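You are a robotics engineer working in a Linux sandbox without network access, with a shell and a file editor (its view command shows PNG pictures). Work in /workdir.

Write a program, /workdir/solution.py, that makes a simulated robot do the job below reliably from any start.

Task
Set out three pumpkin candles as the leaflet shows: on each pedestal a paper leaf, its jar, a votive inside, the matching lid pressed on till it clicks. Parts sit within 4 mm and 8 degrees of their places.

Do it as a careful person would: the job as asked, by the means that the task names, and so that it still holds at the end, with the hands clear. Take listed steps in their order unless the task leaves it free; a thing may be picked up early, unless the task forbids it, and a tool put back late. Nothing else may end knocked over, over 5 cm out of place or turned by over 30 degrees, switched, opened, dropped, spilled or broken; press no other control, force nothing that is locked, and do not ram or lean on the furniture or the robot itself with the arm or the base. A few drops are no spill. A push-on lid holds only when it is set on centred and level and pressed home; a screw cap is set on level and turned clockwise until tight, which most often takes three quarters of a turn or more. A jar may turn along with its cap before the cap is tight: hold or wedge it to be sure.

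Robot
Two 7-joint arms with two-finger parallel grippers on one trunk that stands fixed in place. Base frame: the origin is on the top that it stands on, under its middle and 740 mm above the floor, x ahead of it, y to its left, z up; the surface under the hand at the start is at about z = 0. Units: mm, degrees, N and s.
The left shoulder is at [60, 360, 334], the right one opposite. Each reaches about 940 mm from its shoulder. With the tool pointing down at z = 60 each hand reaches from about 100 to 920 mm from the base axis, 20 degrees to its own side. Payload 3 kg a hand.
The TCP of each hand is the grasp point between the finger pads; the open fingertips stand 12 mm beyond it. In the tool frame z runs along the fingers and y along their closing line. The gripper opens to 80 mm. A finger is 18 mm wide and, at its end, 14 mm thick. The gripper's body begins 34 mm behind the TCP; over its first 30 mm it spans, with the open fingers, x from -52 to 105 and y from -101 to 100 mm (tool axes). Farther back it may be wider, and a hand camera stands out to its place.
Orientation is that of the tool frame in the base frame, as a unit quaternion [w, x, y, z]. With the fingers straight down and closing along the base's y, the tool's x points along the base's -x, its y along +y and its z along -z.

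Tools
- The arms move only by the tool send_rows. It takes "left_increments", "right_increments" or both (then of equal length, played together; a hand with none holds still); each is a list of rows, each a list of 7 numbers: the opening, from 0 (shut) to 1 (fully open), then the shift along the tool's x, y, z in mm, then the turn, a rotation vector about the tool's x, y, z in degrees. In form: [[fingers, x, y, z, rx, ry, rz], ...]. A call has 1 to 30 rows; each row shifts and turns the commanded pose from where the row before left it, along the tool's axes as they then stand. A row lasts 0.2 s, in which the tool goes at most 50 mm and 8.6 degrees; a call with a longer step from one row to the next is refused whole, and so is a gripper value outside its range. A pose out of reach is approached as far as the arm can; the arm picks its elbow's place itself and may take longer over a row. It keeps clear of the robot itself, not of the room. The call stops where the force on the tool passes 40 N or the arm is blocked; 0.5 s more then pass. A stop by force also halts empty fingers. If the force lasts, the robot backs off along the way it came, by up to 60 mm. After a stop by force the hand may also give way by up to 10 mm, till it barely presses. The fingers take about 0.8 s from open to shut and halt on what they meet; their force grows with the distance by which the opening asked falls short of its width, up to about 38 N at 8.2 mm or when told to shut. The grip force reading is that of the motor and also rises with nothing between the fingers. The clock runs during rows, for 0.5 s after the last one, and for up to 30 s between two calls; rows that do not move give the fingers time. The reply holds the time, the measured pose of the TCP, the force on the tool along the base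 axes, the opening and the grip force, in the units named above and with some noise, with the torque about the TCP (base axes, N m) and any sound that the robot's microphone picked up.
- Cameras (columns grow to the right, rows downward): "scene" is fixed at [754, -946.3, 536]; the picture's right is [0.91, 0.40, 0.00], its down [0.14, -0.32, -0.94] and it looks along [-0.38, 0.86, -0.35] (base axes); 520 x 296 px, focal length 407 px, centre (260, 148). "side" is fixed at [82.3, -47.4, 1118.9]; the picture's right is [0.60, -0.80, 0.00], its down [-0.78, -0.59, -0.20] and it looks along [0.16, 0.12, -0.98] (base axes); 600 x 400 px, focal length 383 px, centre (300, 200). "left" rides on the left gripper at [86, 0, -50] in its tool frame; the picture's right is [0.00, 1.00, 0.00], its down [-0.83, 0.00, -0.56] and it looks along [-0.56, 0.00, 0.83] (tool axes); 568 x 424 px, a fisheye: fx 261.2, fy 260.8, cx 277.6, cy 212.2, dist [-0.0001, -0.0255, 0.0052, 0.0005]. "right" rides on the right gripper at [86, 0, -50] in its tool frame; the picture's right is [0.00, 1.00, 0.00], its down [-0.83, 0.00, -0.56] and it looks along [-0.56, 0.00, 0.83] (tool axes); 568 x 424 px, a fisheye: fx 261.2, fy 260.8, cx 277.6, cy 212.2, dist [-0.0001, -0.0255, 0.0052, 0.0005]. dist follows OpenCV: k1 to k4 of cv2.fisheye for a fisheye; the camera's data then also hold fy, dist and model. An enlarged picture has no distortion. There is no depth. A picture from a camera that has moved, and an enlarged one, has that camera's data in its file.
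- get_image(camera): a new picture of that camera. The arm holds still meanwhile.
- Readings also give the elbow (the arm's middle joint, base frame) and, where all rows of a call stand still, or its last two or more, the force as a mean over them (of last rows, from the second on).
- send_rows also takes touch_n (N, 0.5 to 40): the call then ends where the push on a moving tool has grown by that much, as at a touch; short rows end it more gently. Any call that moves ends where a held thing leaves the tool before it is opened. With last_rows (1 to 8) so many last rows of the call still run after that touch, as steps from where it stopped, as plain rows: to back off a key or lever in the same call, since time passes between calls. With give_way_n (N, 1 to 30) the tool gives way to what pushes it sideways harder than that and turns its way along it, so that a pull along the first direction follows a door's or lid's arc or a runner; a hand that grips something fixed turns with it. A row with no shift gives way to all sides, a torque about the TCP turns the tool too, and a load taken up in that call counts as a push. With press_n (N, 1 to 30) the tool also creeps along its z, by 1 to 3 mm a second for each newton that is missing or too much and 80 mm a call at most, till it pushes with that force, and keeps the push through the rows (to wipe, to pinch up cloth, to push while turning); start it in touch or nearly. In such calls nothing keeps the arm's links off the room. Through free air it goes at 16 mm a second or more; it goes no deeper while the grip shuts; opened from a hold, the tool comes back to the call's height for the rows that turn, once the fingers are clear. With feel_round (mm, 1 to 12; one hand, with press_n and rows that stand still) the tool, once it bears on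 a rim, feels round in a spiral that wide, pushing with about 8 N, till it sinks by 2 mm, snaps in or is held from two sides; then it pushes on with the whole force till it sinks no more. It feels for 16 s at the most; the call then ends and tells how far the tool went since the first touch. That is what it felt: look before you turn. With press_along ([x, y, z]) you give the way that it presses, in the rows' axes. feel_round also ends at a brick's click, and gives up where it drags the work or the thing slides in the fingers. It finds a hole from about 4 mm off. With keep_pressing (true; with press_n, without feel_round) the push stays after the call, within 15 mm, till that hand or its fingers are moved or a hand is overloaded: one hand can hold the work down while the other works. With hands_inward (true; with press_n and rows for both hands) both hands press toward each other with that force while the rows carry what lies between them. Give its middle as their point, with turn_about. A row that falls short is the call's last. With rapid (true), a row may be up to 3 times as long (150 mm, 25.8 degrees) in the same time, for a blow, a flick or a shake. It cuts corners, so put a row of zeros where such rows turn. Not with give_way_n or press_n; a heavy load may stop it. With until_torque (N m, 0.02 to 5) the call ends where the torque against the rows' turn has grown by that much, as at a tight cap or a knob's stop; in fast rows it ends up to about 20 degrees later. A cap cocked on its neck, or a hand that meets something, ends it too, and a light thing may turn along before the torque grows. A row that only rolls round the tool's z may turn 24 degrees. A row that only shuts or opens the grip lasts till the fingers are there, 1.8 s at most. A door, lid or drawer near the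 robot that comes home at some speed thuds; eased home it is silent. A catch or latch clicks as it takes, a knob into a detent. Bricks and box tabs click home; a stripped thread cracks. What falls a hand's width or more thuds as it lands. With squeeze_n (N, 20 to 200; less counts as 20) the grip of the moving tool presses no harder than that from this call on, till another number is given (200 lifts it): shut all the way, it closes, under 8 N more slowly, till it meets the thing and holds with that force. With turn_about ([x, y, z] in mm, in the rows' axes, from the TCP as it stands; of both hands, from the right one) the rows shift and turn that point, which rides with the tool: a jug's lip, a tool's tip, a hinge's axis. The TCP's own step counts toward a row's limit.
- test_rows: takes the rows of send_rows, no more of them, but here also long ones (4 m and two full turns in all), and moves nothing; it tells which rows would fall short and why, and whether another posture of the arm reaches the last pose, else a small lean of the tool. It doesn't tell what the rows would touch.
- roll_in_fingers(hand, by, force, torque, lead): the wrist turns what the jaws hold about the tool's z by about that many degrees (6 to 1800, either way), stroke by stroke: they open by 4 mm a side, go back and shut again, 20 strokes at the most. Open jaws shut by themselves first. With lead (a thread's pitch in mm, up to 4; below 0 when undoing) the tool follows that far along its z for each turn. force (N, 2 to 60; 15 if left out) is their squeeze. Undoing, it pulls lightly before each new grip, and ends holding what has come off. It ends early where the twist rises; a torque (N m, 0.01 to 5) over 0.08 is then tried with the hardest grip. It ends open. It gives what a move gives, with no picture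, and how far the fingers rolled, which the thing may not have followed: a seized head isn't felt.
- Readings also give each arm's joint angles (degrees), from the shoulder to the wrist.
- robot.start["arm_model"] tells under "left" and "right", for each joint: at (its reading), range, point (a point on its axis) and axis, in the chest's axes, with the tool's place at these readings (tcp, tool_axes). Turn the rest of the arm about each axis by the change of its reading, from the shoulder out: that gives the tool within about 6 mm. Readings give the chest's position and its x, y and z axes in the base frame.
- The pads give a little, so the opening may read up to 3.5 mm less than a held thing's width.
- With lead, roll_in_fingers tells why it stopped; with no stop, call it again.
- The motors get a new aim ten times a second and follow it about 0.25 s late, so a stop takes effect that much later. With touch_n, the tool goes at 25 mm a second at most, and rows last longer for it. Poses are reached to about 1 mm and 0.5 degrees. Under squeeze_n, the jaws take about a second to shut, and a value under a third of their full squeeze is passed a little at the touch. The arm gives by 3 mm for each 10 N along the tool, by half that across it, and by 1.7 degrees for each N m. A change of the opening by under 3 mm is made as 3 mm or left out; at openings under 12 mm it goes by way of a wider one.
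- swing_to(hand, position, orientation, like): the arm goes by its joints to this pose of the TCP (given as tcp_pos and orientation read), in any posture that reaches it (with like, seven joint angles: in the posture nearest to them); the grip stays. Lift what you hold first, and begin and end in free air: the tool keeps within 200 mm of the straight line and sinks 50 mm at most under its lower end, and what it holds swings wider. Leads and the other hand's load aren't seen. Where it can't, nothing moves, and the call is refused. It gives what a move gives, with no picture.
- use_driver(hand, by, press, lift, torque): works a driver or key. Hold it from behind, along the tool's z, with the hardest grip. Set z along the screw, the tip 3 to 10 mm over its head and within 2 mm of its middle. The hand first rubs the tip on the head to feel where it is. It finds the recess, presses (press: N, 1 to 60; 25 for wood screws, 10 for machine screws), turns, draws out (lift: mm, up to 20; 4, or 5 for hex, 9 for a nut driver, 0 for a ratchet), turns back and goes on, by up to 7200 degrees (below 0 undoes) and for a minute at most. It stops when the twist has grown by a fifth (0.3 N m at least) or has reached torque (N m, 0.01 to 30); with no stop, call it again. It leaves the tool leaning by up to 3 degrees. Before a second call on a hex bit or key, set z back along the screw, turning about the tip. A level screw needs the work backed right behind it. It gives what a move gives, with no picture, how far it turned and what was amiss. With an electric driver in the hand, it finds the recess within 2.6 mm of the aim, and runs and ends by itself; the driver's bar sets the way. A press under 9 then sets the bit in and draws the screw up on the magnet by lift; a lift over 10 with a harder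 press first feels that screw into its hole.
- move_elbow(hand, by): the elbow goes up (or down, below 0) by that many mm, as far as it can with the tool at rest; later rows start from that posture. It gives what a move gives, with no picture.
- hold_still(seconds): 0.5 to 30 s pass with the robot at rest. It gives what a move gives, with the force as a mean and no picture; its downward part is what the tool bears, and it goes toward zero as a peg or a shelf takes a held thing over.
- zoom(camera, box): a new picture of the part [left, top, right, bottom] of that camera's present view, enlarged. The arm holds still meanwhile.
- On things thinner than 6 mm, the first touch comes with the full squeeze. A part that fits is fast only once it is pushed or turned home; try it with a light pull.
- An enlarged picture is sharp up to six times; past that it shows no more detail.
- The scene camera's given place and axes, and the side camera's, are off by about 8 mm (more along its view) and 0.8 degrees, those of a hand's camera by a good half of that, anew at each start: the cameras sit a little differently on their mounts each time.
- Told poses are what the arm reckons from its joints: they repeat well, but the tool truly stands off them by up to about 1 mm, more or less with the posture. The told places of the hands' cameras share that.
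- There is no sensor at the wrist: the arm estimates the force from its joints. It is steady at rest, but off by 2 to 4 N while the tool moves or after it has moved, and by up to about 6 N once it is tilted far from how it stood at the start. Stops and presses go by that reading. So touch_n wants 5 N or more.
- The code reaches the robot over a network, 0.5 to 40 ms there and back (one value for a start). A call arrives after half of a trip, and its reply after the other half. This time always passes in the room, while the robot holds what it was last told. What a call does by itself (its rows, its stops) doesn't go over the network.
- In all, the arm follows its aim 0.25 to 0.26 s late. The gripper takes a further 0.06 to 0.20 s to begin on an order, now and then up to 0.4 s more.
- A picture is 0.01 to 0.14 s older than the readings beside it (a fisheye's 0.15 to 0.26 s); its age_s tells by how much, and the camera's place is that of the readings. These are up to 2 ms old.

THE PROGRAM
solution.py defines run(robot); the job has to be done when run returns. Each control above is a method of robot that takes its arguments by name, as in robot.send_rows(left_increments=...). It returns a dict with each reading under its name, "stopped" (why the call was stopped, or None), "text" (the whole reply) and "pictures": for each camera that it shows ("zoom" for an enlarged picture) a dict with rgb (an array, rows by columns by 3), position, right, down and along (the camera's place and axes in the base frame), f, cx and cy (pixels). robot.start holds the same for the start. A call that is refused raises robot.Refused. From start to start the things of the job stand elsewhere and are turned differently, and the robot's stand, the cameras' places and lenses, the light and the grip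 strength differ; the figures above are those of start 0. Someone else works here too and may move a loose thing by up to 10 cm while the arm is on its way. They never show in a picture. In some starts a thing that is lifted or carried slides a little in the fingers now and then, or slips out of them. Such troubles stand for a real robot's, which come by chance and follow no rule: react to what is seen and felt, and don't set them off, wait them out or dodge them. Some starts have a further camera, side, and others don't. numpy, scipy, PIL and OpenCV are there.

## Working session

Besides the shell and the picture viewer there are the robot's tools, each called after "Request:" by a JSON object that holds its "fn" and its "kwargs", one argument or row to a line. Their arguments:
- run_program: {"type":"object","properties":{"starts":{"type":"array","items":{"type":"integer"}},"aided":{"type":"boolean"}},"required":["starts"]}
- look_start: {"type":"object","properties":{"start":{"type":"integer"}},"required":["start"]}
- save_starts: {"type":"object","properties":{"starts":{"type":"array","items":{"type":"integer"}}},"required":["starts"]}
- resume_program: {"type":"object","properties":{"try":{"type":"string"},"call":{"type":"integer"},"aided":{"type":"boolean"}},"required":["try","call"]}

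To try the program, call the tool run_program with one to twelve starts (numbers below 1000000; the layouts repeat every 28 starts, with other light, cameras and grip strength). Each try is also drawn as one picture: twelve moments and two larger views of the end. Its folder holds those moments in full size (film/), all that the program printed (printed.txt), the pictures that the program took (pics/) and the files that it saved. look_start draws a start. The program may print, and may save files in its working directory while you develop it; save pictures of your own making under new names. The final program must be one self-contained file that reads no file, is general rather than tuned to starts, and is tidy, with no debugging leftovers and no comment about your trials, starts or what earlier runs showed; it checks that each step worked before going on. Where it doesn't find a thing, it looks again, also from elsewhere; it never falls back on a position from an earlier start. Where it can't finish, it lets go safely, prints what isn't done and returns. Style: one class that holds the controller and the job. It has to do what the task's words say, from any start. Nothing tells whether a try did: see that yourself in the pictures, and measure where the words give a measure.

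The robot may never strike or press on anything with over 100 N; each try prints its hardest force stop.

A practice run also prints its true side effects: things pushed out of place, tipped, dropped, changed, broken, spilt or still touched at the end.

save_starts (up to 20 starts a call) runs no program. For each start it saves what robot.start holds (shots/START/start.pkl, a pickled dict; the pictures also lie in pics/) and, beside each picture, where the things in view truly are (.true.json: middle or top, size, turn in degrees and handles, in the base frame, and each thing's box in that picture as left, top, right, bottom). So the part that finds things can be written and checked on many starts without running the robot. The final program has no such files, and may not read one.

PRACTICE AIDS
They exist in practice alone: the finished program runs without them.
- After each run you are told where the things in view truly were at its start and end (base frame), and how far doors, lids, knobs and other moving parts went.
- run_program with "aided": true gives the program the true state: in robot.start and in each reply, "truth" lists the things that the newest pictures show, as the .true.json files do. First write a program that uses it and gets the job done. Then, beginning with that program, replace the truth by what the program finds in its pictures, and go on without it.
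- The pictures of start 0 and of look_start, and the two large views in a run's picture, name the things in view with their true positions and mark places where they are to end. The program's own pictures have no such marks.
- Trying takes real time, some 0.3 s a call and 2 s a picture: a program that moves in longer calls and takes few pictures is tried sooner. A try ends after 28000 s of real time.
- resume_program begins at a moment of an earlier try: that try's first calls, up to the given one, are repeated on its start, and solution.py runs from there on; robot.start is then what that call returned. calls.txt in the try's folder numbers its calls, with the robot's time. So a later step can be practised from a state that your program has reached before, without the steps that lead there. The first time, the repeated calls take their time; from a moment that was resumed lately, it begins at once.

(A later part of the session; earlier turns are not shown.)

```bash
cd /workdir; sed -n 1,400p src/e_job.py
```

```text
# ---------------------------------------------------------------- the controller and the job

class CandleSetter:
    """Finds the parts with the hands' cameras and moves them one by one, checking each step.
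    One arm works at a time while the other is parked.  A step that goes wrong raises RuntimeError;
    the job then goes on from what is known to be done."""

    TRIES = 14                                       # for each part
    LIMITS = ((2.3, 4.5), (3.0, 6.0), (3.7, 7.5))    # mm and degrees by which a part may be seen to miss its
                                                     # place: at first, and as correcting it does not help

    def __init__(self, robot):
        self.robot, self.state = robot, robot.start
        self.random = np.random.default_rng(0)
        self.clicked, self.at_rest = False, False
        chest = shift(*robot.start['chest position'])
        chest[:3, :3] = np.transpose(robot.start['chest axes'])
        self.arms = [Record(name=name, sign=sign, lens=make_view(robot.start['pictures'][name]),
                            shoulder=chest @ shift(*robot.start['arm_model'][name]['point'][1]),
                            mount=np.eye(4), table=None, opening=80, aim=None, load=None, grip=None)
                     for name, sign in (('left', -1), ('right', 1))]
        for arm in self.arms:
            arm.eye = inv(self.tool(arm)) @ arm.lens.told
        self.active = self.arms[0]
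        self.wall, self.raised, self.unseen = 540.0, [], np.ones(TOP.shape[:2])
        self.riser = Record(kind=RISER, colour='pale', pose=None, doubts=0)
        self.leaflet = Record(kind=LEAFLET, colour='pale', pose=None)
        stacks = [[(p.leaf, p.leaf_colour), (JAR, p.colour), (VOTIVE, 'pale'), (LID, p.colour)] for p in PLAN]
        self.parts = [Record(kind=stack[level][0], colour=stack[level][1], pedestal=pedestal, level=level,
                             pose=None, mounted=False, done=False, staged=False, tries=0, misses=0, shunned=[])
                      for level in range(4) for pedestal, stack in zip(PLAN, stacks)]

    # ---- readings and moves

    def call(self, control, **arguments):
        try:
            reply = getattr(self.robot, control)(**arguments)
        except self.robot.Refused as refusal:
            raise RuntimeError(f'{control} was refused: {refusal}') from refusal
        self.clicked |= 'snap' in str(reply.get('heard'))
        if control in ('send_rows', 'swing_to', 'hold_still'):
            self.state, self.at_rest = reply, control == 'hold_still'
        return reply

    def tool(self, arm):
        pose = shift(*self.state[f'{arm.name}_tcp_pos'])
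        pose[:3, :3] = Rotation.from_quat(self.state[f'{arm.name}_orientation'], scalar_first=True).as_matrix()
        return pose

    def joints(self, arm):
        return np.array(self.state[f'{arm.name}_joint angles'])

    def width(self, arm):
        return self.state[f'{arm.name}_gripper_width']

    def other(self, arm):
        return self.arms[arm is self.arms[0]]

    def rows(self, arm, poses, stride):
        """Rows that take the tool straight to each pose in turn."""
        rows, tool = [], self.tool(arm) if arm.aim is None else arm.aim
        for pose in poses:
            step = step_between(tool, pose)
            count = int(max(size(step[:3]) / stride, size(step[3:]) / 5)) + 1
            for k in range(count):
                axes = nudged(tool, step * k / count)[:3, :3]
                rows.append([arm.opening / 80, *(step.reshape(2, 3) @ axes / count).ravel().tolist()])
            tool = pose
        return {f'{arm.name}_increments': rows}

    def glide(self, arm, poses, stride=20, **options):
        """Goes straight through the poses.  Tells whether something stopped the tool."""
        stopped = self.call('send_rows', **self.rows(arm, poses, stride), **options)['stopped']
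        arrived = not stopped and size(step_between(self.tool(arm), poses[-1])) < 1.6
        arm.aim = poses[-1] if arrived else None
        self.check_load(arm)
        return bool(stopped)

    def set_fingers(self, arm, opening, **options):
        arm.opening = opening
        self.call('send_rows', **{f'{arm.name}_increments': [[opening / 80] + [0] * 6]}, **options)

    def check_load(self, arm):
        part = arm.load
        if part and self.width(arm) < 0.55 * part.kind.hold.width:
            self.lose(part, self.tool(arm))
            arm.load = None
            raise RuntimeError('it slipped out of the fingers')

    def swing(self, arm, posture):
        """Takes the arm to a posture by a route that keeps clear of everything."""
        if np.abs(self.joints(arm) - posture).max() < 1:
            return
        balls = hand_balls(self.width(arm))
        if arm.load:
            balls = np.vstack([balls, carried(inv(arm.grip), arm.load.kind.balls)])
        unseen = 290 if self.leaflet.pose is None else 170 if self.riser.pose is None else 50
        solids = self.solids(arm, self.joints(self.other(arm))) + placed([TABLE], shift(z=unseen))
        stations = route(arm, self.joints(arm), posture, balls, solids, self.random)
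        for start, end in zip(stations, stations[1:]):
            steps = np.linspace(start, end, int(np.abs(end - start)[:6].max() / 50) + 2)
            for before, after in zip(steps, steps[1:]):
                if self.hop(arm, before, after):
                    self.hop(arm, self.joints(arm), before)
                    raise RuntimeError('the arm met something on its way')

    def hop(self, arm, before, after):
        """One short move by the joints; by rows along the same way if that is refused."""
        pose = tool_pose(arm, after)
        turn = Rotation.from_matrix(pose[:3, :3]).as_quat(scalar_first=True)
        try:
            reply = self.call('swing_to', hand=arm.name, position=pose[:3, 3].tolist(),
                              orientation=turn.tolist(), like=after.tolist())
        except RuntimeError:
            return any(self.glide(arm, [way], 35) for way in tool_pose(arm, np.linspace(before, after, 6)[1:]))
        arm.aim = None if reply['stopped'] else pose
        self.check_load(arm)
        return bool(reply['stopped'])

    def park(self, arm):
        if size(step_between(self.tool(arm), tool_pose(arm, PARKED))) > 10:
            self.swing(arm, PARKED)

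    def travel(self, arm, posture):
        self.park(self.other(arm))
        self.active = arm
        self.swing(arm, posture)

    # ---- the room

    def things(self):
        return [thing for thing in [self.riser, self.leaflet] + self.parts if thing.pose is not None]

    def structure(self):
        return POST + [solid for arm in self.arms for solid in placed(BASE, arm.shoulder)]

    def solids(self, arm, others_joints=PARKED, without=None):
        """All that the arm has to keep off."""
        frames = joint_frames(self.other(arm), others_joints)
        balls = np.vstack([link_balls(frames, {**UPPER_ARM, **FOREARM}),
                           carried(frames[-1], np.array([(0, 0, -70, 112.0)]))])
        return ([TABLE, block((-2000, 2000), (self.wall, 2000), (-500, 2000))] + self.structure()
                + [column(x, y, radius + 20, z - radius, z + radius) for x, y, z, radius in balls]
                + [solid for thing in self.things() if thing is not without
                   for solid in placed(thing.kind.solids, thing.pose)])

    def on_table(self, points):
        """How far inside the table's edges these points are.  The leaflet stands at the far edge."""
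        x, y = points[..., 0], points[..., 1]
        return np.minimum(self.leaflet.pose[0, 3] + 140 - x, 650 - np.abs(self.wall - 660 - y))

    def stack(self, part):
        return [other for other in self.parts if other.pedestal is part.pedestal]

    def goals(self, part):
        """The poses, all alike, in which a part is in its place.  A lid's stem points as in the
        leaflet, unless many tries have not got it on that way."""
        place = part.pedestal
        goal = self.riser.pose @ shift(place.x, 0, place.top)
        if part.level == 0:
            goal = goal @ spin(Z, place.turn) @ shift(place.beyond)
        elif part.kind is JAR:
            goal = goal @ shift(z=1)
        else:
            goal[:2, 3] = self.stack(part)[1].pose[:2, 3]
            goal = goal @ shift(z=7 if part.kind is VOTIVE else 42)
        return goal @ (JAR.turns if part.kind is LID and part.tries > 6 else part.kind.turns)

    def aims(self, part):
        """Where a part is set down: in its place, but a leaf that would touch an arm's base there
        is shifted and turned as little as keeps it off."""
        if part.level:
            return self.goals(part)
        x, y, yaw = lattice(np.linspace(-2.4, 2.4, 13), np.linspace(-2.4, 2.4, 13), range(-5, 6)).T
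        poses = self.goals(part) @ shift(x, y) @ spin(Z, yaw)
        blades = apply(poses, part.kind.layers[-1][0])[..., :2]
        room = np.min([size(blades - arm.shoulder[:2, 3]) for arm in self.arms], (0, 2))
        return poses[[np.argmin((np.hypot(x, y) / 4) ** 4 + (yaw / 8) ** 4 + np.maximum(SKIRT - room, 0) / 4)]]

    def miss(self, part):
        """By how many mm and degrees a part is off its place."""
        step = step_between(nearest(self.goals(part), part.pose), part.pose)
        return size(step[:3]), tilt(part.pose) if part.kind is VOTIVE else size(step[3:])

    # ---- looking

    def snapshot(self, arm, target=None, radius=0):
        """A picture from the hand's camera, enlarged to a radius about the target if that fits in."""
        if not self.at_rest:
            self.call('hold_still', seconds=0.5)
        tool, lens, picture = self.tool(arm), arm.lens, None
        if target is not None:
            lens.pose = tool @ arm.eye
            half = max(47, lens.f[0] * np.arctan2(radius, size(target - lens.pose[:3, 3])))
            if half < 150:
                u, v = np.clip(project(lens, target), half, np.array(lens.shape[::-1]) - half).tolist()
                box = [u - half, v - half, u + half, v + half]
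                picture = self.call('zoom', camera=arm.name, box=[float(edge) for edge in box])['pictures']['zoom']
        if picture is None:
            picture = self.call('get_image', camera=arm.name)['pictures'][arm.name]
        view = make_view({**picture, 'position': (tool @ arm.eye)[:3, 3]}, arm.mount, arm.table)
        if arm.table is None:
            view.table = arm.table = table_colour(view)
        hide(view, hand_pieces(self.width(arm)), tool, 0.8)
        return view

    def view(self, arm, target=None, radius=0):
        """A picture of the table, with the robot left out."""
        view = self.snapshot(arm, target, radius)
        hide(view, [bulk(solid) for solid in self.structure()], np.eye(4), 0.6)
        return view

    def hide_thing(self, view, thing, pose):
        large = thing.kind in (RISER, LEAFLET)
        pieces = [bulk(solid) for solid in thing.kind.solids] if large else sum(thing.kind.layers, [])
        hide(view, pieces, pose, 0.6)

    def view_of(self, arm, thing, pose, slack):
        """A picture of a thing that is expected at a pose, with what is in front of it left out."""
        middle = apply(pose, [thing.kind.middle])[0]
        view = self.view(arm, middle, thing.kind.reach * 1.15 + slack)
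        if arm.load and arm.load is not thing:
            self.hide_thing(view, arm.load, self.tool(arm) @ inv(arm.grip))
        for other in self.things():
            higher = other.pose[2, 3] - pose[2, 3]
            nearer = size(view.pose[:3, 3] - middle) - size(view.pose[:3, 3] - apply(other.pose, [other.kind.middle])[0])
            if other is thing or higher < -20 or (higher < 20 and nearer < 0):
                continue
            if thing.kind is VOTIVE and other.kind is JAR and size(other.pose[:3, 3] - pose[:3, 3]) < 15:
                view.open *= filled(view, [polygon(view, ring(20, 47.4), other.pose)])
            else:
                self.hide_thing(view, other, other.pose)
        return view

    def find_at(self, arm, part, pose, slack, level=False):
        """The pose of a part that is expected near this one, or None if it is not there."""
        middle = shift(*apply(pose, [part.kind.middle])[0])
        guesses = middle @ spin(Z, np.array([0, -12, 12])) @ inv(middle) @ pose
        found = recognise(self.view_of(arm, part, pose, slack), part.kind, part.colour, guesses, slack, level)
        if found.quality < part.kind.proof or found.shown < 0.2:
            return None
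        return nearest(found.pose @ part.kind.turns, pose)

    def refind(self, arm, part, slack, level=False):
        """Measures a part anew where it is thought to be."""
        expected, part.pose = part.pose, self.find_at(arm, part, part.pose, slack, level)
        if part.pose is None:
            self.lose(part, expected)
            raise RuntimeError(f'the {self.describe(part)} is not where it was')

    def see_riser(self, arm):
        """The riser's pose as it looks from here."""
        view = self.view_of(arm, self.riser, self.riser.pose, 100)
        found = fit([view], [colour_map(view, 'pale')], RISER, self.riser.pose, (4, 4, 0, 0, 0, 1.5), (6, 4, 3, 2, 1.5))
        if found.quality < 0.3 or size(step_between(self.riser.pose, found.pose)) > 4.5:
            self.riser.doubts += 1
            raise RuntimeError('the riser is not where it was')
        self.riser.doubts = 0
        return found.pose

    def scan(self, arm, slope):
        """Looks for all missing parts from where the arm stands."""
        wide = self.view(arm)
        for thing in self.things():
            self.hide_thing(wide, thing, thing.pose)
        near = size(TOP[..., :2] - wide.pose[:2, 3]) < slope * wide.pose[2, 3]
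        self.unseen *= 1 - 0.8 * near * sample(wide, wide.open, TOP)
        for colour in COLOURS:
            alike = [part for part in self.parts if part.colour == colour]
            kinds = {id(part.kind): part.kind for part in alike}.values()
            for spot in blobs(wide, colour, near & (self.on_table(TOP) > 35))[:10]:
                missing = [part for part in alike if part.pose is None and not part.done]
                if not missing or sample(wide, wide.open, spot[None, None]) < 0.5:
                    continue
                close = self.view(arm, spot, 100)
                found = max((recognise(close, kind, colour, shift(*spot[:2]) @ kind.rests, 26) for kind in kinds),
                            key=lambda result: result.evidence)
                part = next((part for part in missing if part.kind is found.kind), None)
                if (part and found.quality > max(part.kind.proof, 0.45) and found.shown > 0.5
                        and colour_of(close, part.kind, found.pose) == colour):
                    part.pose = found.pose
                    self.hide_thing(wide, part, part.pose)

    def go_and_see(self, arms, target, poses, extra=0):
        """Takes one of the arms to the easiest of these tool poses from which its camera has a
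        free view of the target, and returns that arm."""
        choices = []
        for arm in arms:
            sight = np.linspace((poses @ arm.eye)[:, :3, 3], target, 12)[:-3]
            blocked = np.any([distance(solid, sight) < 5 for solid in self.solids(arm)], (0, 1))
            cost, begin = assess(arm, poses[:, None], self.width(arm), self.solids(arm) + placed([TABLE], shift(z=70)))
            cost += extra + 6 * blocked + size(begin - self.joints(arm)) / 150 + (arm is not self.active)
            choices.append((cost.min(), begin[cost.argmin()], arm))
        cost, posture, arm = min(choices, key=lambda choice: choice[0])
        if np.isinf(cost):
            raise RuntimeError('no place to look from')
        self.travel(arm, posture)
        return arm

    def find_large(self, thing, views, poses):
        """Finds the riser or the leaflet, among these poses, in views over the table."""
        kind, hues = thing.kind, [colour_map(view, 'pale') for view in views]
        guesses = locate(views, kind, poses) @ spin(Z, np.array([0, 180] if kind is RISER else [0]))
        found = max((fit(views, hues, kind, guess, (20, 20, 0, 0, 0, 8), (24, 18, 14, 10, 8, 6)) for guess in guesses),
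                    key=lambda result: result.evidence)
        if found.quality < 0.15:
            raise RuntimeError(f'the {kind.name} was not found')
        thing.pose = found.pose

    def find_fixtures(self, posture):
        """Finds the wall, the leaflet and the riser from above, with both cameras."""
        views = []
        for arm in self.arms:
            self.travel(arm, posture)
            views.append(self.view(arm))
        self.wall = table_edge(views[0]) + 10
        x, y, yaw = lattice(range(440, 800, 14), range(-500, 600, 14), range(-130, -45, 5)).T
        self.find_large(self.leaflet, views, shift(x, y) @ spin(Z, yaw))
        for view in views:
            self.hide_thing(view, self.leaflet, self.leaflet.pose)
        x, y, yaw = lattice(range(100, 660, 16), range(-520, 620, 16), range(0, 180, 6)).T
        self.find_large(self.riser, views, shift(x, y) @ spin(Z, yaw))

    def calibrate(self, arm):
        """Measures the riser, and how the camera sits on the hand, from three unlike sides.  The
        finger pads in the same pictures tie the camera to the tool."""
        views, stood = [], []
        targets = apply(self.riser.pose, lattice((-50, 0, 50), [0], [40]))
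        for away in (320, 210, 210):
            poses = np.vstack([lookouts(target, away, (-5, 15, 30)) for target in targets])
            apart = [size(step_between(poses, earlier)[:, 3:]) for earlier in stood] or [0]
            self.go_and_see([arm], targets[1], poses, -np.minimum(np.min(apart, 0), 130) / 30)
            stood.append(self.tool(arm))
            views.append(self.view_of(arm, self.riser, self.riser.pose, 300))
        hues = [colour_map(view, 'pale') for view in views]
        found = max((fit(views, hues, RISER, guess, (10, 10, 0.3, 0, 0, 3), (16, 12, 9, 6, 4, 3, 2, 2, 1.5),
                         mount_spread=(4, 4, 5, 0.5, 0.5, 0.5))
                     for guess in self.riser.pose @ spin(Z, np.array([0, 180]))), key=lambda result: result.evidence)
        if found.quality < 0.35:
            raise RuntimeError('the riser was not seen clearly')
        anchors = []
        for view, hue, tool in zip(views, hues, stood):
            view.pose = view.told @ found.mount
            anchors.append((Record(**{**vars(view), 'open': np.ones_like(hue)}), hue, pads(self.width(arm)), tool))
        found = fit(views, hues, RISER, found.pose, (3, 3, 0.3, 0, 0, 1), (3, 2, 2, 1.5, 1.5),
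                    mount_spread=(2, 2, 2, 0.3, 0.3, 0.3), anchors=anchors)
        self.riser.pose, arm.mount = found.pose, found.mount

    def survey(self, posture):
        """Finds what can be seen from above, with the arms in this posture."""
        for arm in self.arms:
            tool = self.tool(arm)
            self.glide(arm, [shift(z=max(420 - tool[2, 3], 0)) @ tool], 40)
        self.find_fixtures(posture)
        for arm in self.arms[::-1]:
            self.calibrate(arm)
            self.travel(arm, posture)
            self.scan(arm, 0.9)

    def follow_riser(self):
        """Finds the riser anew; what stands on it has gone with it."""
        before, self.riser.doubts = self.riser.pose, 0
        self.find_fixtures(SURVEYING)
        for part in self.parts:
            if part.pose is not None and part.pose[2, 3] > 30:
                part.pose = nearest(self.riser.pose @ spin(Z, np.array([0, 180])), before) @ inv(before) @ part.pose
        for arm in self.arms:
            self.calibrate(arm)

    def lose(self, part, pose):
        """Notes that a part is no longer where it was."""
        part.pose, part.mounted, part.done = None, False, False
        self.unseen = np.maximum(self.unseen, 0.15 + np.exp(-(size(TOP[..., :2] - pose[:2, 3]) / 150) ** 2))

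    def seek(self, parts, looks):
        """Looks for missing parts, each time at the place where they most likely have gone unseen."""
        for _ in range(looks):
            if all(part.pose is not None for part in parts):
                return
            solids = self.structure() + [s for thing in self.things() for s in placed(thing.kind.solids, thing.pose)]
            free = np.min([distance(solid, TOP + [0, 0, 10]) for solid in solids], 0) > 20
            hope = blurred(self.unseen * free * (self.on_table(TOP) > 60), 12)
            target = TOP.reshape(-1, 3)[hope.argmax()] + [0, 0, 20]
            self.unseen *= 1 - 0.5 * (size(TOP - target) < 100)
            poses = np.vstack([lookouts(target, away, (5, 20, 34)) for away in (330, 450)])
            self.scan(self.go_and_see(self.arms, target, poses), 1.1)

    # ---- planning

    def release_poses(self, part, targets, grips):
        """Where the tool lets go of a part.  The fingers do not fit into a jar: they take a votive
        down until they are just above the rim."""
        tools = targets @ grips
        if part.kind is VOTIVE and targets[..., 2, 3].min() > 20:
            tips = apply(grips, [(-9, 0, 12), (9, 0, 12)])[..., 2].min(-1)
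            tools = shift(z=np.maximum(44 - tips, 0)) @ tools
        return tools

    def reach(self, arm, part, contacts, grips=None):
        """The cost of gripping a part at each of these tool poses, and the posture to begin from.
```

```bash
cd /workdir; sed -n 400,800p src/e_job.py
```

```text
        """The cost of gripping a part at each of these tool poses, and the posture to begin from.
        With the grips given, the part goes along on the way up or down."""
        ways = approach(contacts)
        load = None if grips is None else carried(ways @ inv(grips)[..., None, :, :], part.kind.balls)
        cost, begin = assess(arm, ways, part.kind.hold.opening, self.solids(arm, without=part), load)
        for other, contact, penalty in part.shunned:
            if other is arm:
                apart = size(step_between(contacts, contact))
                cost += np.where(apart < 8, penalty, 6.0 * (apart < 25))
        return cost, begin

    def spots(self, part, rest):
        """Poses at open spots of the table for a part that lies as rest does, and their costs."""
        points = lattice(range(180, 620, 40), range(-440, 480, 40), [20])
        solids = self.solids(self.active, without=part)[1:]
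        room = np.min([distance(solid, points) for solid in solids], 0) - part.kind.reach
        cost = np.where((room > 25) & (self.on_table(points) > 120), np.maximum(1 - room / 110, 0) * 3, np.inf)
        for place in self.raised:
            cost += 4 * np.maximum(1 - size(points - place) / 300, 0)
        cost += size(points[:, :2] - [400, 0]) / 250 + self.random.uniform(0, 0.5, len(points))
        best = [k for k in np.argsort(cost)[:16] if np.isfinite(cost[k])]
        if not best:
            raise RuntimeError('no free spot on the table')
        middle = apply(rest, [part.kind.middle])[0]
        turned = all_round(shift(*-middle[:2]) @ rest, 30)
        return (shift(*points[best, :2].T)[:, None] @ turned).reshape(-1, 4, 4), np.repeat(cost[best], len(turned))

    def boxed_in(self, part):
        """Whether no grip will reach a part once the parts before it are in their places."""
        poses = [other.pose for other in self.parts]
        for other in self.parts:
            if other.level < part.level:
                other.pose = self.goals(other)[0]
        grips = part.kind.hold.grips
        costs = [self.reach(arm, part, part.pose @ grips, grips)[0] for arm in self.arms]
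        for other, pose in zip(self.parts, poses):
            other.pose = pose
        return np.isinf(costs).all()

    def choices(self, part, grips):
        """Each arm with each of a set of grips, and what it costs to take and to leave a part so."""
        period = 360 / len(self.goals(part))
        alike = (grips.stance[:, None] == grips.stance) & ((grips.yaw[:, None] - grips.yaw) % period == 0)
        contacts, releases = part.pose @ grips.grips, self.release_poses(part, self.aims(part)[0], grips.grips)
        steep = np.where(np.abs(contacts[:, 2, 1]) > 0.35, np.inf, 3 * (1 + contacts[:, 2, 2]))
        for arm in self.arms:
            takes, begin = self.reach(arm, part, contacts, grips.grips)
            leaves = np.where(alike, self.reach(arm, part, releases, grips.grips)[0], np.inf).min(1)
            for grip, posture, take, leave in zip(grips.grips, begin, takes + steep + grips.cost, leaves + grips.cost):
                yield Record(arm=arm, grip=grip, posture=posture, take=take, leave=leave, spots=None)

    def plan(self, part, aside=False):
        """Chooses the arm and the grip for a part.  If no good grip serves both where it lies and at
        its place, it is first set down at a spot from which one does.  None if no grip reaches it."""
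        choices = []
        for grips in part.kind.hold.sets:
            choices += self.choices(part, grips)
            takers = sorted((c for c in choices if np.isfinite(c.take)), key=lambda c: c.take)
            leavers = sorted((c for c in choices if np.isfinite(c.leave)), key=lambda c: c.leave)
            if takers and leavers and max(takers[0].take, leavers[0].leave) < 12:
                break
        if not leavers:
            raise RuntimeError('no grip reaches its place')
        if not takers:
            return None
        direct = min(takers, key=lambda c: c.take + c.leave + 0.3 * (c.arm is not self.active))
        good = direct.take + direct.leave < takers[0].take + leavers[0].leave + (20 if part.staged else 7)
        if good and not aside:
            return direct
        spots, cost = self.spots(part, np.eye(4))
        onward = np.min([c.leave + self.reach(c.arm, part, spots @ c.grip, c.grip)[0] for c in leavers[:30:6]], 0)
        for choice in takers[:12]:
            if np.isfinite(self.reach(choice.arm, part, spots @ choice.grip, choice.grip)[0] + onward).any():
                choice.spots = spots, cost + onward
                return choice
        if np.isfinite(direct.leave) and not aside:
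            return direct
        takers[0].spots = self.spots(part, part.pose)
        return takers[0]

    # ---- handling

    def descend(self, arm, part, contact, above=7):
        """Brings the tool to just above a pose of contact, and returns the way back up."""
        way = approach(contact)
        clear = gaps(carried(way, hand_balls(part.kind.hold.opening)), self.solids(arm, without=part)).min() > -2.5
        verdict = self.call('test_rows', **self.rows(arm, [way[2], contact], 20))
        if not clear or 'every row is in reach' not in verdict['text']:
            part.shunned.append((arm, contact, np.inf))
            raise RuntimeError('the way down is not clear')
        if self.glide(arm, [way[2]], touch_n=12) or self.glide(arm, [shift(z=above) @ contact], touch_n=8):
            part.shunned.append((arm, contact, 12))
            self.glide(arm, [way[1], way[0]])
            raise RuntimeError('the hand met something on its way down')
        return [way[2], way[0]]

    def hover(self, arm, part, posture):
        """Takes the open hand over a part and finds the part again from there."""
        self.park(self.other(arm))
        self.set_fingers(arm, part.kind.hold.opening)
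        self.travel(arm, posture)
        expected = part.pose
        self.refind(arm, part, 14, part.mounted)
        if size(step_between(expected, part.pose)) > 20:
            raise RuntimeError('it lies otherwise than it seemed')

    def drag(self, part):
        """Slides a leaf whose stalk no grip reaches into the open, under the fingertips."""
        angles = np.radians(np.arange(0, 360, 20))
        slides = shift(60 * np.cos(angles), 60 * np.sin(angles))
        solids = self.solids(self.active, without=part)[1:]
        stalks = carried(slides @ part.pose @ part.kind.hold.grips[0], np.zeros((1, 4)))
        blades = carried(slides @ part.pose, part.kind.balls)
        slide = slides[np.argmax(gaps(stalks, solids).min(1) + 3 * np.minimum(gaps(blades, solids).min(1), 10))]
        choices = []
        for arm in self.arms:
            cost, begin = self.reach(arm, part, shift(z=4) @ part.pose @ FINGERTIPS, FINGERTIPS)
            cost += self.reach(arm, part, shift(z=4) @ slide @ part.pose @ FINGERTIPS, FINGERTIPS)[0]
            cost += gaps(carried(FINGERTIPS, hand_balls(part.kind.hold.opening)), part.kind.solids[-1:])[:, 0] < 5
            choices.append((cost.min(), begin[cost.argmin()], FINGERTIPS[cost.argmin()], arm))
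        cost, posture, touch, arm = min(choices, key=lambda choice: choice[0])
        if np.isinf(cost):
            raise RuntimeError('no grip reaches it')
        self.hover(arm, part, posture)
        self.descend(arm, part, shift(z=4) @ part.pose @ touch)
        self.glide(arm, [shift(z=-12) @ part.pose @ touch], 3, touch_n=6)
        self.glide(arm, [slide @ self.tool(arm)], 5, press_n=7, press_along=self.downward(arm))
        self.glide(arm, approach(self.tool(arm))[2::-2])
        part.pose = slide @ part.pose
        self.refind(arm, part, 30)

    def grasp(self, arm, part, grip, posture):
        """Closes the fingers on a part, and returns the way up."""
        hold = part.kind.hold
        self.hover(arm, part, posture)
        contact = part.pose @ grip
        way_up = self.descend(arm, part, contact)
        self.glide(arm, [contact], 4, touch_n=8)
        self.set_fingers(arm, 0, squeeze_n=hold.squeeze)
        if abs(self.width(arm) - hold.width) > 2 + 0.12 * hold.width:
            part.shunned.append((arm, contact, 6))
            self.set_fingers(arm, hold.opening)
            self.glide(arm, way_up)
            raise RuntimeError('the fingers did not close on it')
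        short = inv(contact) @ self.tool(arm)
        short[1, 3] = 0    # the closing fingers have centred the part
        arm.load, arm.grip = part, grip @ short
        return way_up

    def let_go(self, arm, pose, way_up):
        part, arm.load = arm.load, None
        part.pose = pose
        self.set_fingers(arm, part.kind.hold.opening)
        self.glide(arm, way_up)

    def pick(self, arm, part, grip, posture):
        way_up = self.grasp(arm, part, grip, posture)
        part.pose, part.mounted, part.done = None, False, False
        self.glide(arm, way_up)

    def nudge(self, part):
        """Corrects a part that sits nearly right by a short move, in which the arm's own errors
        cancel.  A closed jar may be moved by its lid; a leaf that carries a jar is slid."""
        riders = [other for other in self.stack(part)[part.level:] if other.mounted]
        step = step_between(part.pose, nearest(self.aims(part), part.pose)) * [1, 1, 0, 0, 0, 1]
        correction, choices = nudged(part.pose, step) @ inv(part.pose), []
        for fine, arm, handle in product((0, 1), self.arms, riders if part.level else [part]):
            if fine and min(choice[0] for choice in choices) < 12:
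                break
            grips = handle.kind.hold.sets[fine]
            cost, begin = self.reach(arm, handle, handle.pose @ grips.grips)
            cost += self.reach(arm, handle, correction @ handle.pose @ grips.grips)[0] + grips.cost
            choices.append((cost.min(), begin[cost.argmin()], grips.grips[cost.argmin()], arm, handle))
        cost, posture, grip, arm, handle = min(choices, key=lambda choice: choice[0])
        if np.isinf(cost):
            raise RuntimeError('no grip reaches it')
        way_up = self.grasp(arm, handle, grip, posture)
        for rider in riders:
            rider.pose = correction @ rider.pose
        contact, lift = handle.pose @ arm.grip, shift(z=2 if part.level or len(riders) == 1 else 0)
        self.glide(arm, [lift @ self.tool(arm), lift @ contact, contact], 2, touch_n=10)
        self.let_go(arm, handle.pose, [correction @ pose for pose in way_up])
        self.judge(part)

    def measure_grip(self, arm):
        """Measures how the load sits in the fingers, in which it may have slid.  Tells whether
        nothing is amiss with it, as far as the hand does not hide it."""
        kind, grip = arm.load.kind, arm.grip
        view = self.snapshot(arm, apply(self.tool(arm) @ inv(grip), [kind.middle])[0], kind.reach * 1.15 + 8)
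        tool, hue = self.tool(arm), colour_map(view, arm.load.colour)

        def refine(pose):
            return fit([view], [hue], kind, pose, (2, 1, 2) + (kind.hold.play,) * 3, (3, 2, 1.5, 1, 1), tool)

        found = refine(tool @ inv(grip))
        if found.shown < 0.25:
            return True
        starts = [shift(z=-drop) @ tool @ spin(Y, angle) @ inv(grip) for drop in (0, 3, 6) for angle in (0, -8, 8)]
        slid = max(map(refine, starts[1:]), key=lambda result: result.evidence)
        if slid.quality > found.quality + 0.15:
            found = slid
        if found.quality > 0.5:
            arm.grip = inv(found.pose) @ tool
        return found.quality > 0.35

    def measure_support(self, arm, part):
        """Looks at what the part is to be set on or into, and returns where to aim from here.
        The load hides much of the riser, so that this look at it counts only half."""
        if part.level >= 2:
            self.refind(arm, self.stack(part)[1], 8)
            return self.aims(part)
        seat = shift(part.pedestal.x)
        return shift(*step_between(self.riser.pose @ seat, self.see_riser(arm) @ seat)[:2] / 2) @ self.aims(part)

    def downward(self, arm):
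        return (-self.tool(arm)[2, :3]).tolist()

    def press(self, arm):
        """Presses a lid straight down until it clicks, feeling for the mouth if need be."""
        still, arm.aim = {f'{arm.name}_increments': [[0] * 7] * 6}, None
        for options in ({'press_n': 18}, {'press_n': 26, 'feel_round': 3}):
            if not self.clicked:
                self.call('send_rows', **still, press_along=self.downward(arm), **options)

    def place(self, arm, spots=None):
        """Sets the load in its place, or down at the best of these spots with their costs."""
        part = arm.load
        targets, extra = spots or (self.aims(part), 0)
        cost, begin = self.reach(arm, part, self.release_poses(part, targets, arm.grip), arm.grip)
        best = np.argmin(cost + extra + size(begin - self.joints(arm)) / 300)
        if np.isinf(cost[best]):
            raise RuntimeError('it cannot be set down from this grip')
        self.travel(arm, begin[best])
        target = targets[best]
        if not self.measure_grip(arm) and spots is None:
            raise RuntimeError('it is not held as it should be')
        if spots is None:
            target = self.measure_support(arm, part)[best]
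        contact = self.release_poses(part, target, arm.grip)
        self.clicked = False
        way_up = self.descend(arm, part, contact)
        last = 1 if part.level == 0 else 0 if part.kind is VOTIVE and spots is None else -4
        self.glide(arm, [shift(z=last) @ contact], 2, touch_n=6)
        if part.kind is LID and spots is None:
            self.press(arm)
        self.let_go(arm, target, way_up)
        if spots is None:
            self.check(part)
        else:
            part.staged = True
            self.refind(arm, part, 10)

    def put_down(self, arm, spots):
        """Sets the load down where it is meant to go or, failing that, somewhere on the table."""
        for attempt in range(6):
            try:
                return self.place(arm, spots if attempt < 2 else self.spots(arm.load, np.eye(4)))
            except RuntimeError as setback:
                if not arm.load:
                    raise
                print(f'{self.describe(arm.load)}: {setback}')
        part, tool = arm.load, self.tool(arm)
        self.glide(arm, [shift(z=-tool[2, 3]) @ tool], touch_n=6)
        self.let_go(arm, None, [tool])
        self.lose(part, tool)

    def inspect(self, parts):
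        """Measures parts of one pedestal from straight above, against the riser.  What is not made
        out is looked for again from other sides."""
        middle = apply(parts[0].pose, [parts[0].kind.middle])[0]
        poses, extra = lookouts(middle, 240, (27, 34, 41)), 0
        for slack in (10, 25, 45):
            arm = self.go_and_see(self.arms, middle, poses, extra)
            extra += 20 * (size(step_between(poses, self.tool(arm))[:, 3:]) < 70)
            correction = self.riser.pose @ inv(self.see_riser(arm))
            for part in parts:
                pose = self.find_at(arm, part, part.pose, slack, level=True)
                if pose is not None:
                    part.pose, parts = correction @ pose, [other for other in parts if other is not part]
            if not parts:
                return
        self.lose(parts[0], parts[0].pose)
        raise RuntimeError(f'the {self.describe(parts[0])} is not on its pedestal')

    def judge(self, part):
        """Measures the leaf and the jar on a pedestal where this part has been moved.  A closed jar
        is where its lid is."""
        leaf, jar, _, lid = self.stack(part)
        self.inspect([other for other in (lid if lid.mounted else jar, leaf) if other.mounted])
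        if lid.mounted:
            jar.pose[:2, 3] = lid.pose[:2, 3]
        for other in (leaf, jar):
            if other.mounted:
                off, turned = self.miss(other)
                limits = self.LIMITS[min(other.misses // 2 + other.done, 2)]
                other.done = off < limits[0] and turned < limits[1]
                if not other.done:
                    other.misses += 1
                    print(f'{self.describe(other)}: it sits {off:.1f} mm and {turned:.0f} degrees off')

    def check(self, part):
        """Checks a part that has just been set in its place.  A votive that is seen in its jar goes
        with the jar from then on."""
        votive = self.stack(part)[2]
        if part is votive:
            self.inspect([part])
            part.done, part.pose = True, None
            return
        if part.kind is LID and not self.clicked:
            self.inspect([part])
            raise RuntimeError('it did not click')
        part.mounted, part.done = True, part.kind is LID
        self.judge(part)
        if part.kind is JAR and votive.done:
            votive.pose = self.goals(votive)[0]
            self.check(votive)

    # ---- the job

    def describe(self, part):
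        colour = {'pale': 'white'}.get(part.colour, part.colour)
        if part.kind is VOTIVE:
            return 'votive for the ' + self.describe(self.stack(part)[1])
        return f'{colour} {part.kind.name}'

    def next_part(self):
        """All leaves come first, then the jars, the votives and the lids."""
        due = [part for part in self.parts if not part.done and part.tries < self.TRIES
               and all(below.done for below in self.stack(part)[:part.level])]
        return min(due, key=lambda part: (part.level, part.tries // 3), default=None)

    def advance(self, part, aside=False):
        """Takes a part one move nearer to its place, or only aside to an open spot."""
        self.seek([part], 4)
        if part.pose is None:
            raise RuntimeError('it was not found')
        jar = self.stack(part)[1]
        if part.mounted and (max(self.miss(part)) < 15 or self.stack(part)[3].mounted):
            return self.nudge(part)
        if part.level == 0 and jar.mounted:
            part, aside = jar, True
        choice = self.plan(part, aside)
        if choice:
            self.pick(choice.arm, part, choice.grip, choice.posture)
            self.put_down(choice.arm, choice.spots)
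        elif part.level == 0:
            self.drag(part)
        else:
            self.make_room(part, aside)
            raise RuntimeError('no grip reaches it')

    def make_room(self, part, aside):
        """Moves a loose neighbour away from a part that no grip reaches, and looks at that anew."""
        near = [other for other in self.parts if other is not part and other.pose is not None and not other.mounted
                and size(other.pose[:3, 3] - part.pose[:3, 3]) < 130]
        if near and not aside:
            self.advance(near[part.tries % len(near)], True)
        self.lose(part, part.pose)
        self.seek([part], 4)

    def attempt(self, name, step, *arguments):
        try:
            step(*arguments)
        except RuntimeError as setback:
            print(f'{name}: {setback}')
            return False
        return True

    def run(self):
        postures_above = SURVEYING + np.outer([0, -20, 20, -35], np.eye(7)[0])
        if any(self.attempt('survey', self.survey, posture) for posture in postures_above):
            self.attempt('survey', self.seek, self.parts, 10)
            self.raised = [leaf.pose[:3, 3] for leaf in self.parts[:3] if leaf.pose is not None]
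            for part in self.parts[3:]:
                for _ in range(3):
                    if part.pose is not None and self.boxed_in(part):
                        self.attempt(self.describe(part), self.advance, part, True)
            while part := self.next_part():
                if self.riser.doubts > 1:
                    self.attempt('riser', self.follow_riser)
                part.tries += 1
                self.attempt(self.describe(part), self.advance, part)
                if self.active.load:
                    self.attempt(self.describe(part), self.put_down, self.active, None)
            self.attempt('parking', self.park, self.active)
        undone = [self.describe(part) for part in self.parts if not part.done]
        print('Not done: ' + ', '.join(undone) if undone else 'All three candles are set out.')


def run(robot):
    CandleSetter(robot).run()
```

```bash
cd /workdir; cat rp.py sc.py t_moved.py ed.py tp.sh t_plan.py; cat t_leaflet2.py; ls runs; ls runs/017* | head -40
```

```text
"""replay helpers"""
from lib import *
import os
class Run:
    def __init__(s,name):
        s.dir=name if os.path.isdir(str(name)) else glob.glob(f'runs/{name}*')[0]
        d=pickle.load(open(s.dir+'/log.pkl','rb'));s.log,s.events=d if isinstance(d,tuple) else (d,[])
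        files=sorted(f for f in glob.glob(s.dir+'/pics/*.png') if not os.path.basename(f).startswith('000'))
        s.file=dict(zip([i for i,(n,k,r) in enumerate(s.log) if n in('zoom','get_image') and isinstance(r,dict)],files))
    def reply(s,i):
        n,k,r=s.log[i]
        if isinstance(r,str):return r
        return {**r,'pictures':{c:{**p,'rgb':cv2.imread(s.file[i] if i else f'{s.dir}/pics/000_{c}.png')[:,:,::-1]} for c,p in r['pictures'].items()}}
    def truth(s,i,thing,near=None):
        """true record of a thing, from the newest picture up to call i"""
        for j in range(min(i,len(s.log))-1,-1,-1):
            r=s.log[j][2]
            if isinstance(r,dict) and r.get('pictures') and 'truth' in r:
                c=[t for t in r['truth'] if kind_of(t['name'])[0] is thing.kind and kind_of(t['name'])[1]==thing.colour]
                if c:return min(c,key=lambda t:0 if near is None else size(np.array(t['centre'])-near[:3,3]))
                if near is not None and thing.kind is not RISER:return None
    def setter(s,snap,cls=None):
        c=(cls or CandleSetter)(Player(s,snap['n']));T=[c.riser,c.leaflet]+c.parts;c.T=T
        for t,d in zip(T,snap['things']):vars(t).update(pickle.loads(pickle.dumps(d)))
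        for a,d in zip(c.arms,snap['arms']):vars(a).update({**d,'load':None if d['load'] is None else T[d['load']]})
        c.wall=snap['wall'];c.active=c.arms[snap['active']=='right']
        for n,k,r in s.log[:snap['n']]:
            if n in('send_rows','swing_to','hold_still') and isinstance(r,dict):c.state,c.at_rest=r,n=='hold_still'
        return c
    def args(s,c,e):return [(c.T if x[0]=='T' else c.arms)[x[1]] if isinstance(x,tuple) else x for x in e['args']]
class Refused(Exception):pass
class Player:
    Refused=Refused
    def __init__(s,run,n=1):s.run,s.n,s.start=run,n,run.reply(0)
    def __getattr__(s,name):
        def call(**k):
            ok=(name,) if name not in('zoom','get_image') else('zoom','get_image')
            while s.run.log[s.n][0] not in ok:s.n+=1
            r=s.run.reply(s.n);s.n+=1
            if isinstance(r,str):raise Refused(r)
            if len(ok)>1:s.last=p=next(iter(r['pictures'].values()));r['pictures']={c:p for c in('zoom','left','right')}
            return r
        return call
MID={'leaf':14,'jar':24,'votive':19,'lid':25,'riser':37.5,'leaflet':133}
def err(thing,pose,t):
    if pose is None:return 'None'
    if t is None:return 'no truth'
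    k=thing.kind;x={id(MAPLE):.6,id(OAK):-.8,id(BIRCH):1}.get(id(k),0)
    d=apply(pose,[(x,0,MID[k.name])])[0]-t['centre'];per=360/len(getattr(k,'turns',[0]))
    y=0 if k is VOTIVE else (heading(pose)-t['yaw']+per/2)%per-per/2
    return f"{d[0]:5.1f}{d[1]:5.1f}{d[2]:5.1f} y{y:5.1f} t{tilt(pose):3.0f}/{t['tilt']:.0f}"
def nm(t):return t.colour[:3]+t.kind.name[:3]
def report(R,only=None,lo=0,hi=9999):
    for e in sorted(R.events,key=lambda e:(e['after']['n'],-e['before']['n'])):
        n=e['name']
        if not lo<=e['after']['n']<=hi:continue
        if 'error' in e and n in('advance','place') and not(n=='advance' and any(o.get('error')==e['error'] and o['name']=='place' and o['after']['n']==e['after']['n'] for o in R.events)):print('     !!',e['error'][:60])
        if n=='plan' and 'error' not in e:print('--')
        if only and n not in only:continue
        if n in('advance','plan','pick','place','descend','seek','press','drag','judge','measure_support','inspect','nudge','check'):
            if 'error' in e and n=='advance':pass
            continue
        c=R.setter(e['after']);a=R.args(c,e);i=e['after']['n'];h=f"{i:4d} {n[:9]:9s} {a[0].name[0] if a and hasattr(a[0],'name') else ' '}"
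        if n=='find_at':print(h,nm(a[1]),err(a[1],e.get('result'),R.truth(i,a[1],a[2])))
        elif n=='measure_grip':
            p=a[0].load;P=c.tool(a[0])@inv(a[0].grip);t=R.truth(i,p,P);g=e['before']['arms'][a[0].name=='right']['grip']
            print(h,nm(p),err(p,P,t),'| blind',err(p,c.tool(a[0])@inv(g),t),e.get('error',''))
        elif n in('calibrate','find_fixtures') or n=='measure_support' and a[1].level<2:
            print(h,'riser ',err(c.riser,c.riser.pose,R.truth(i,c.riser)),step_between(np.eye(4),a[0].mount).round(2) if n=='calibrate' else '',e.get('error',''))
        elif n=='see_riser':print(h,'riser ',err(c.riser,e.get('result'),R.truth(i,c.riser)))
        elif n=='scan':
            for t,b in zip(c.T,e['before']['things']):
                if b['pose'] is None and t.pose is not None:print(h,nm(t),err(t,t.pose,R.truth(i,t)) if t.kind is not VOTIVE else t.pose[:3,3])
def moves(R,a,b):
    for i in range(a,b):
        n,k,r=R.log[i]
        if isinstance(r,str):print(i,n,'REFUSED',r);continue
        if n not in('send_rows','swing_to','test_rows'):continue
        if n=='test_rows':print(i,r['text'][:150]);continue
        h=k.get('hand') or ('left' if 'left_increments' in k else 'right')
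        print(i,n[:5],h[0],len(k.get(h+'_increments',[])),{a:b for a,b in k.items() if a in('touch_n','press_n','feel_round','squeeze_n')},np.array(r[h+'_tcp_pos']),'F',np.array(r[h+'_contact_force']),'w',r[h+'_gripper_width'],r['stopped'] or '',r.get('heard') or '')
if __name__=='__main__':report(Run(sys.argv[1]),sys.argv[4:],*map(int,sys.argv[2:4]))
"""end state of aided runs against the goal"""
from rp import *
def score(name):
    R=Run(name);T={}
    for n,k,r in R.log[-3:]:
        for t in r.get('truth',[]):
            T[t['name']+(str(np.round(np.array(t['centre'][:2])/30)) if 'votive' in t['name'] else '')]=t
    ri=T['grey candle riser'];Rz=shift(*ri['centre'][:2])@spin(Z,ri['yaw']);o=[];bad=0
    for p,col in zip(PLAN,('white','orange','blue')):
        for kind,nme,z in((p.leaf,p.leaf_colour+' ',0),(JAR,col+' pumpkin jar',1),(LID,col+' jar lid',42)):
            t=next((t for n,t in T.items() if n.startswith(nme) and kind_of(t['name'])[0] is kind),None)
            if t is None:o.append('?');continue
            G=Rz@shift(p.x,0,p.top+z)
            if z==0:G=G@spin(Z,p.turn)@shift(p.beyond+{id(MAPLE):.6,id(OAK):-.8,id(BIRCH):1}[id(kind)])
            d=np.array(t['centre'])-G[:3,3]-[0,0,MID[kind.name]];per=360/len(kind.turns);y=(t['yaw']-heading(G)+per/2)%per-per/2
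            w=size(d)>3.5 or abs(y)>6.5 or t['tilt']>3;bad+=w
            o.append(f"{size(d):.1f}/{abs(y):.0f}"+('!' if w else ''))
        o.append('|')
    print(R.dir[5:],' '.join(o),f"t={R.log[-1][2].get('time_s',0):.0f}")
for n in sys.argv[1:]:
    for d in sorted(glob.glob(f'runs/{n}*')):
        try:score(d)
        except Exception as x:print(d,'ERR',repr(x))
"""when fixtures moved"""
from rp import *
for d in sorted(sum((glob.glob(f'runs/{a}*') for a in sys.argv[1:]),[])):
    try:R=Run(d)
    except Exception:continue
    last={}
    for i,(n,k,r) in enumerate(R.log):
        if not isinstance(r,dict) or not r.get('pictures'):continue
        for t in r.get('truth',[]):
            if t['name'] in('candle leaflet','grey candle riser','leaf rest'):
                p=np.array(t['centre']+[t['yaw']]);j,q=last.get(t['name'],(i,p))
                if np.abs(p-q).max()>1.5:print(d[5:],t['name'],j,q,'->',i,p)
                last[t['name']]=(i,p)
class Ed:
    def __init__(s,n):s.p=f'/workdir/src/{n}.py';s.s=open(s.p).read()
    def __enter__(s):return s
    def __exit__(s,t,*a):
        if t is None:open(s.p,'w').write(s.s)
    def __call__(s,a,b):
        assert s.s.count(a)>=1,a
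        s.s=s.s.replace(a,b,1)
    def span(s,a,b,new):
        i=s.s.index(a);j=s.s.index(b,i);s.s=s.s[:i]+new+s.s[j:]
export OMP_NUM_THREADS=1; A=($@); n=$((${#A[@]}/2))
(timeout 550 python t_plan.py ${A[@]:0:$n} 2>&1| awk '!s[$0]++' > /tmp/a.txt &  timeout 550 python t_plan.py ${A[@]:$n} 2>&1| awk '!s[$0]++' > /tmp/b.txt; wait); cat /tmp/a.txt /tmp/b.txt | sed -E 's/[a-zA-Z]{4}:[lr][0-9]+\/[0-5]\+[0-5] //g' | tr '\n' ' ' | sed 's/==/\n==/g; s/All three candles are set out./OK/g'
from lib import *
from tr import truth
class Fake:
    Refused=KeyError
    def __init__(s,st):s.start=st;s.st={k:v for k,v in st.items() if k!='pictures'};s.st['stopped']=None;s.t=0;s.n=0
    def set(s,arm,q):
        T=tool_pose(arm,q);h=arm.name;s.st={**s.st,h+'_joint angles':list(q),h+'_tcp_pos':list(T[:3,3]),h+'_orientation':list(Rotation.from_matrix(T[:3,:3]).as_quat(scalar_first=True))}
    def swing_to(s,hand,position,orientation,like):
        arm=s.c.arms[hand=='right'];s.t+=.7+np.abs(s.c.joints(arm)-like).max()/35;s.n+=1;s.set(arm,np.array(like));return s.st
    def test_rows(s,**k):return {'text':'every row is in reach'}
    def send_rows(s,**k):
        for arm in s.c.arms:
            rows=k.get(arm.name+'_increments')
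            if not rows:continue
            T=s.c.tool(arm);W=[]
            for r in rows:T=T@nudged(np.eye(4),np.array(r[1:],float));W.append(T)
            q,ok=follow(arm,s.c.joints(arm)[None],np.array(W)[None]);s.set(arm,q[0,-1]);s.t+=.5+.2*len(rows)
            s.st[arm.name+'_gripper_width']=max(rows[-1][0]*80,s.w)
            if k.get('press_n',0)>10:s.c.clicked=True
        return s.st
class Sim(CandleSetter):
    def seek(c,*a):pass
    def survey(c,posture):
        for t in c.T:
            k,col=kind_of(t['name'])
            if k is None:continue
            P=shift(*t['centre'][:2],max(0,t['centre'][2]-14) if k.name=='leaf' else 0)@spin(Z,t['yaw'])
            pass
            if k is JAR and t['tilt']>45:P=shift(*t['centre'][:2])@spin(Z,156)@shift(-24,0,27)@spin(Y,87)@spin(Z,18)
            th=next(x for x in [c.riser,c.leaflet]+c.parts if x.kind is k and x.colour==col and x.pose is None);th.pose=P
        c.wall=c.riser.pose[1,3]+ 650 if c.riser.pose[1,3]>0 else 534
        for p in c.parts:
            if p.pose is None:p.pose=c.goals(p)[0];p.done=True
        c.raised=[p.pose[:3,3] for p in c.things() if p.pose[2,3]>5]
        for a in c.arms:c.robot.set(a,PARKED)
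    def find_at(c,arm,part,pose,slack,level=False):return pose
    def measure_grip(c,arm):return True
    def see_riser(c,arm):return c.riser.pose
    def drag(c,part):c.log.append('DRAG');super().drag(part)
    def measure_support(c,arm,part):return c.aims(part)
    def plan(c,part,aside=False):
        r=super().plan(part,aside)
        if r is None:return r
        c.robot.w=part.kind.hold.width
        l=np.degrees(np.arccos(np.clip(-r.grip[2,2],-1,1)))
        c.log.append(f"{c.describe(part)[:3]}{part.kind.name[0].upper()}:{r.arm.name[0]}{l:.0f}"+(f"/{r.take:.0f}+{r.leave:.0f}" if r.spots is None else f"/{r.take:.0f}>>"));return r
for s in map(int,sys.argv[1:]):
    f=Fake(pickle.load(open(f'shots/{s}/start.pkl','rb')));c=f.c=Sim(f);c.T=truth(s);c.log=[];t=time.time();print('==',s,end=' ');c.run()
    print('  ',' '.join(c.log),f'| cpu {time.time()-t:.0f} robot {f.t:.0f} swings {f.n}',flush=True)
from rp import *
from t_show import save
D=[]
for d in sorted(glob.glob('runs/01[457]*')):
    R=Run(d);e=[e for e in R.events if e['name']=='find_fixtures'][-1];f=[e for e in R.events if e['name']=='calibrate'][-1]
    c=R.setter(f['after']);t=R.truth(e['after']['n'],c.leaflet);T=shift(*t['centre'][:2])@spin(Z,t['yaw'])
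    for i in range(e['before']['n'],f['after']['n']):
        if i in R.file and R.log[i][0]=='get_image':
            h=R.log[i][1]['camera'];a=c.arms[h=='right'];pic=R.reply(i)['pictures'][h];v=make_view(pic,a.mount,a.table)
            hide(v,hand_pieces(80),v.told@inv(a.eye),.8);v.rgb=pic['rgb'];v.g=blurred(v.pixels,1)*CONTRAST;del v.pixels;D.append((v,T))
    if len(D)>110:break
print(len(D))
def score(y,z):
    s=0
    for v,T in D:
        P=apply(T,lattice(np.linspace(-190,190,20),[y],[z]));ray=unit(P-v.pose[:3,3]);n=unit(np.cross(ray,T[:3,0]))*size(P-v.pose[:3,3])[:,None]/261
        X=np.stack([P+1.2*n,P-1.2*n]);ok=(sample(v,v.open,X)>.99).all(0)&(np.einsum('ij,j',ray,v.pose[:3,2])>.5)
        a,b=sample(v,v.g,X);d=(a-b)[ok]
        if len(d)>5:s+=np.sqrt(size(np.median(d,0)))
    return s
ys=range(20,100,4);zs=range(245,285,4)
S=np.array([[score(y,z) for y in ys] for z in zs]);print(list(ys));[print(z,r.round(0)) for z,r in zip(zs,S)]
print([round(score(y,1),1) for y in range(-106,-86,2)])
003_start7
004_start0
005_start0
006_start0
007_start20
008_start25
009_start10
009_start19
009_start4
010_start28
010_start31
010_start34
010_start35
010_start37
010_start39
010_start40
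010_start43
010_start45
010_start48
010_start51
010_start54
011_start0
012_start0
013_start60
013_start66
013_start75
013_start79
014_start103
014_start106
014_start108
014_start85
014_start88
014_start89
014_start93
014_start99
015_start108
015_start32
015_start43
015_start47
015_start50
015_start52
016_start50
017_start116
017_start122
017_start131
017_start135
017_start32
017_start47
018_start116
019_start116
020_start47
021_start106
runs/017_start116:
calls.txt
film
film.png
log.pkl
pics
printed.txt
solution.py

runs/017_start122:
calls.txt
film
film.png
log.pkl
pics
printed.txt
solution.py

runs/017_start131:
calls.txt
film
film.png
log.pkl
pics
printed.txt
solution.py

runs/017_start135:
calls.txt
film
film.png
log.pkl
pics
printed.txt
solution.py

runs/017_start32:
calls.txt
film
film.png
```

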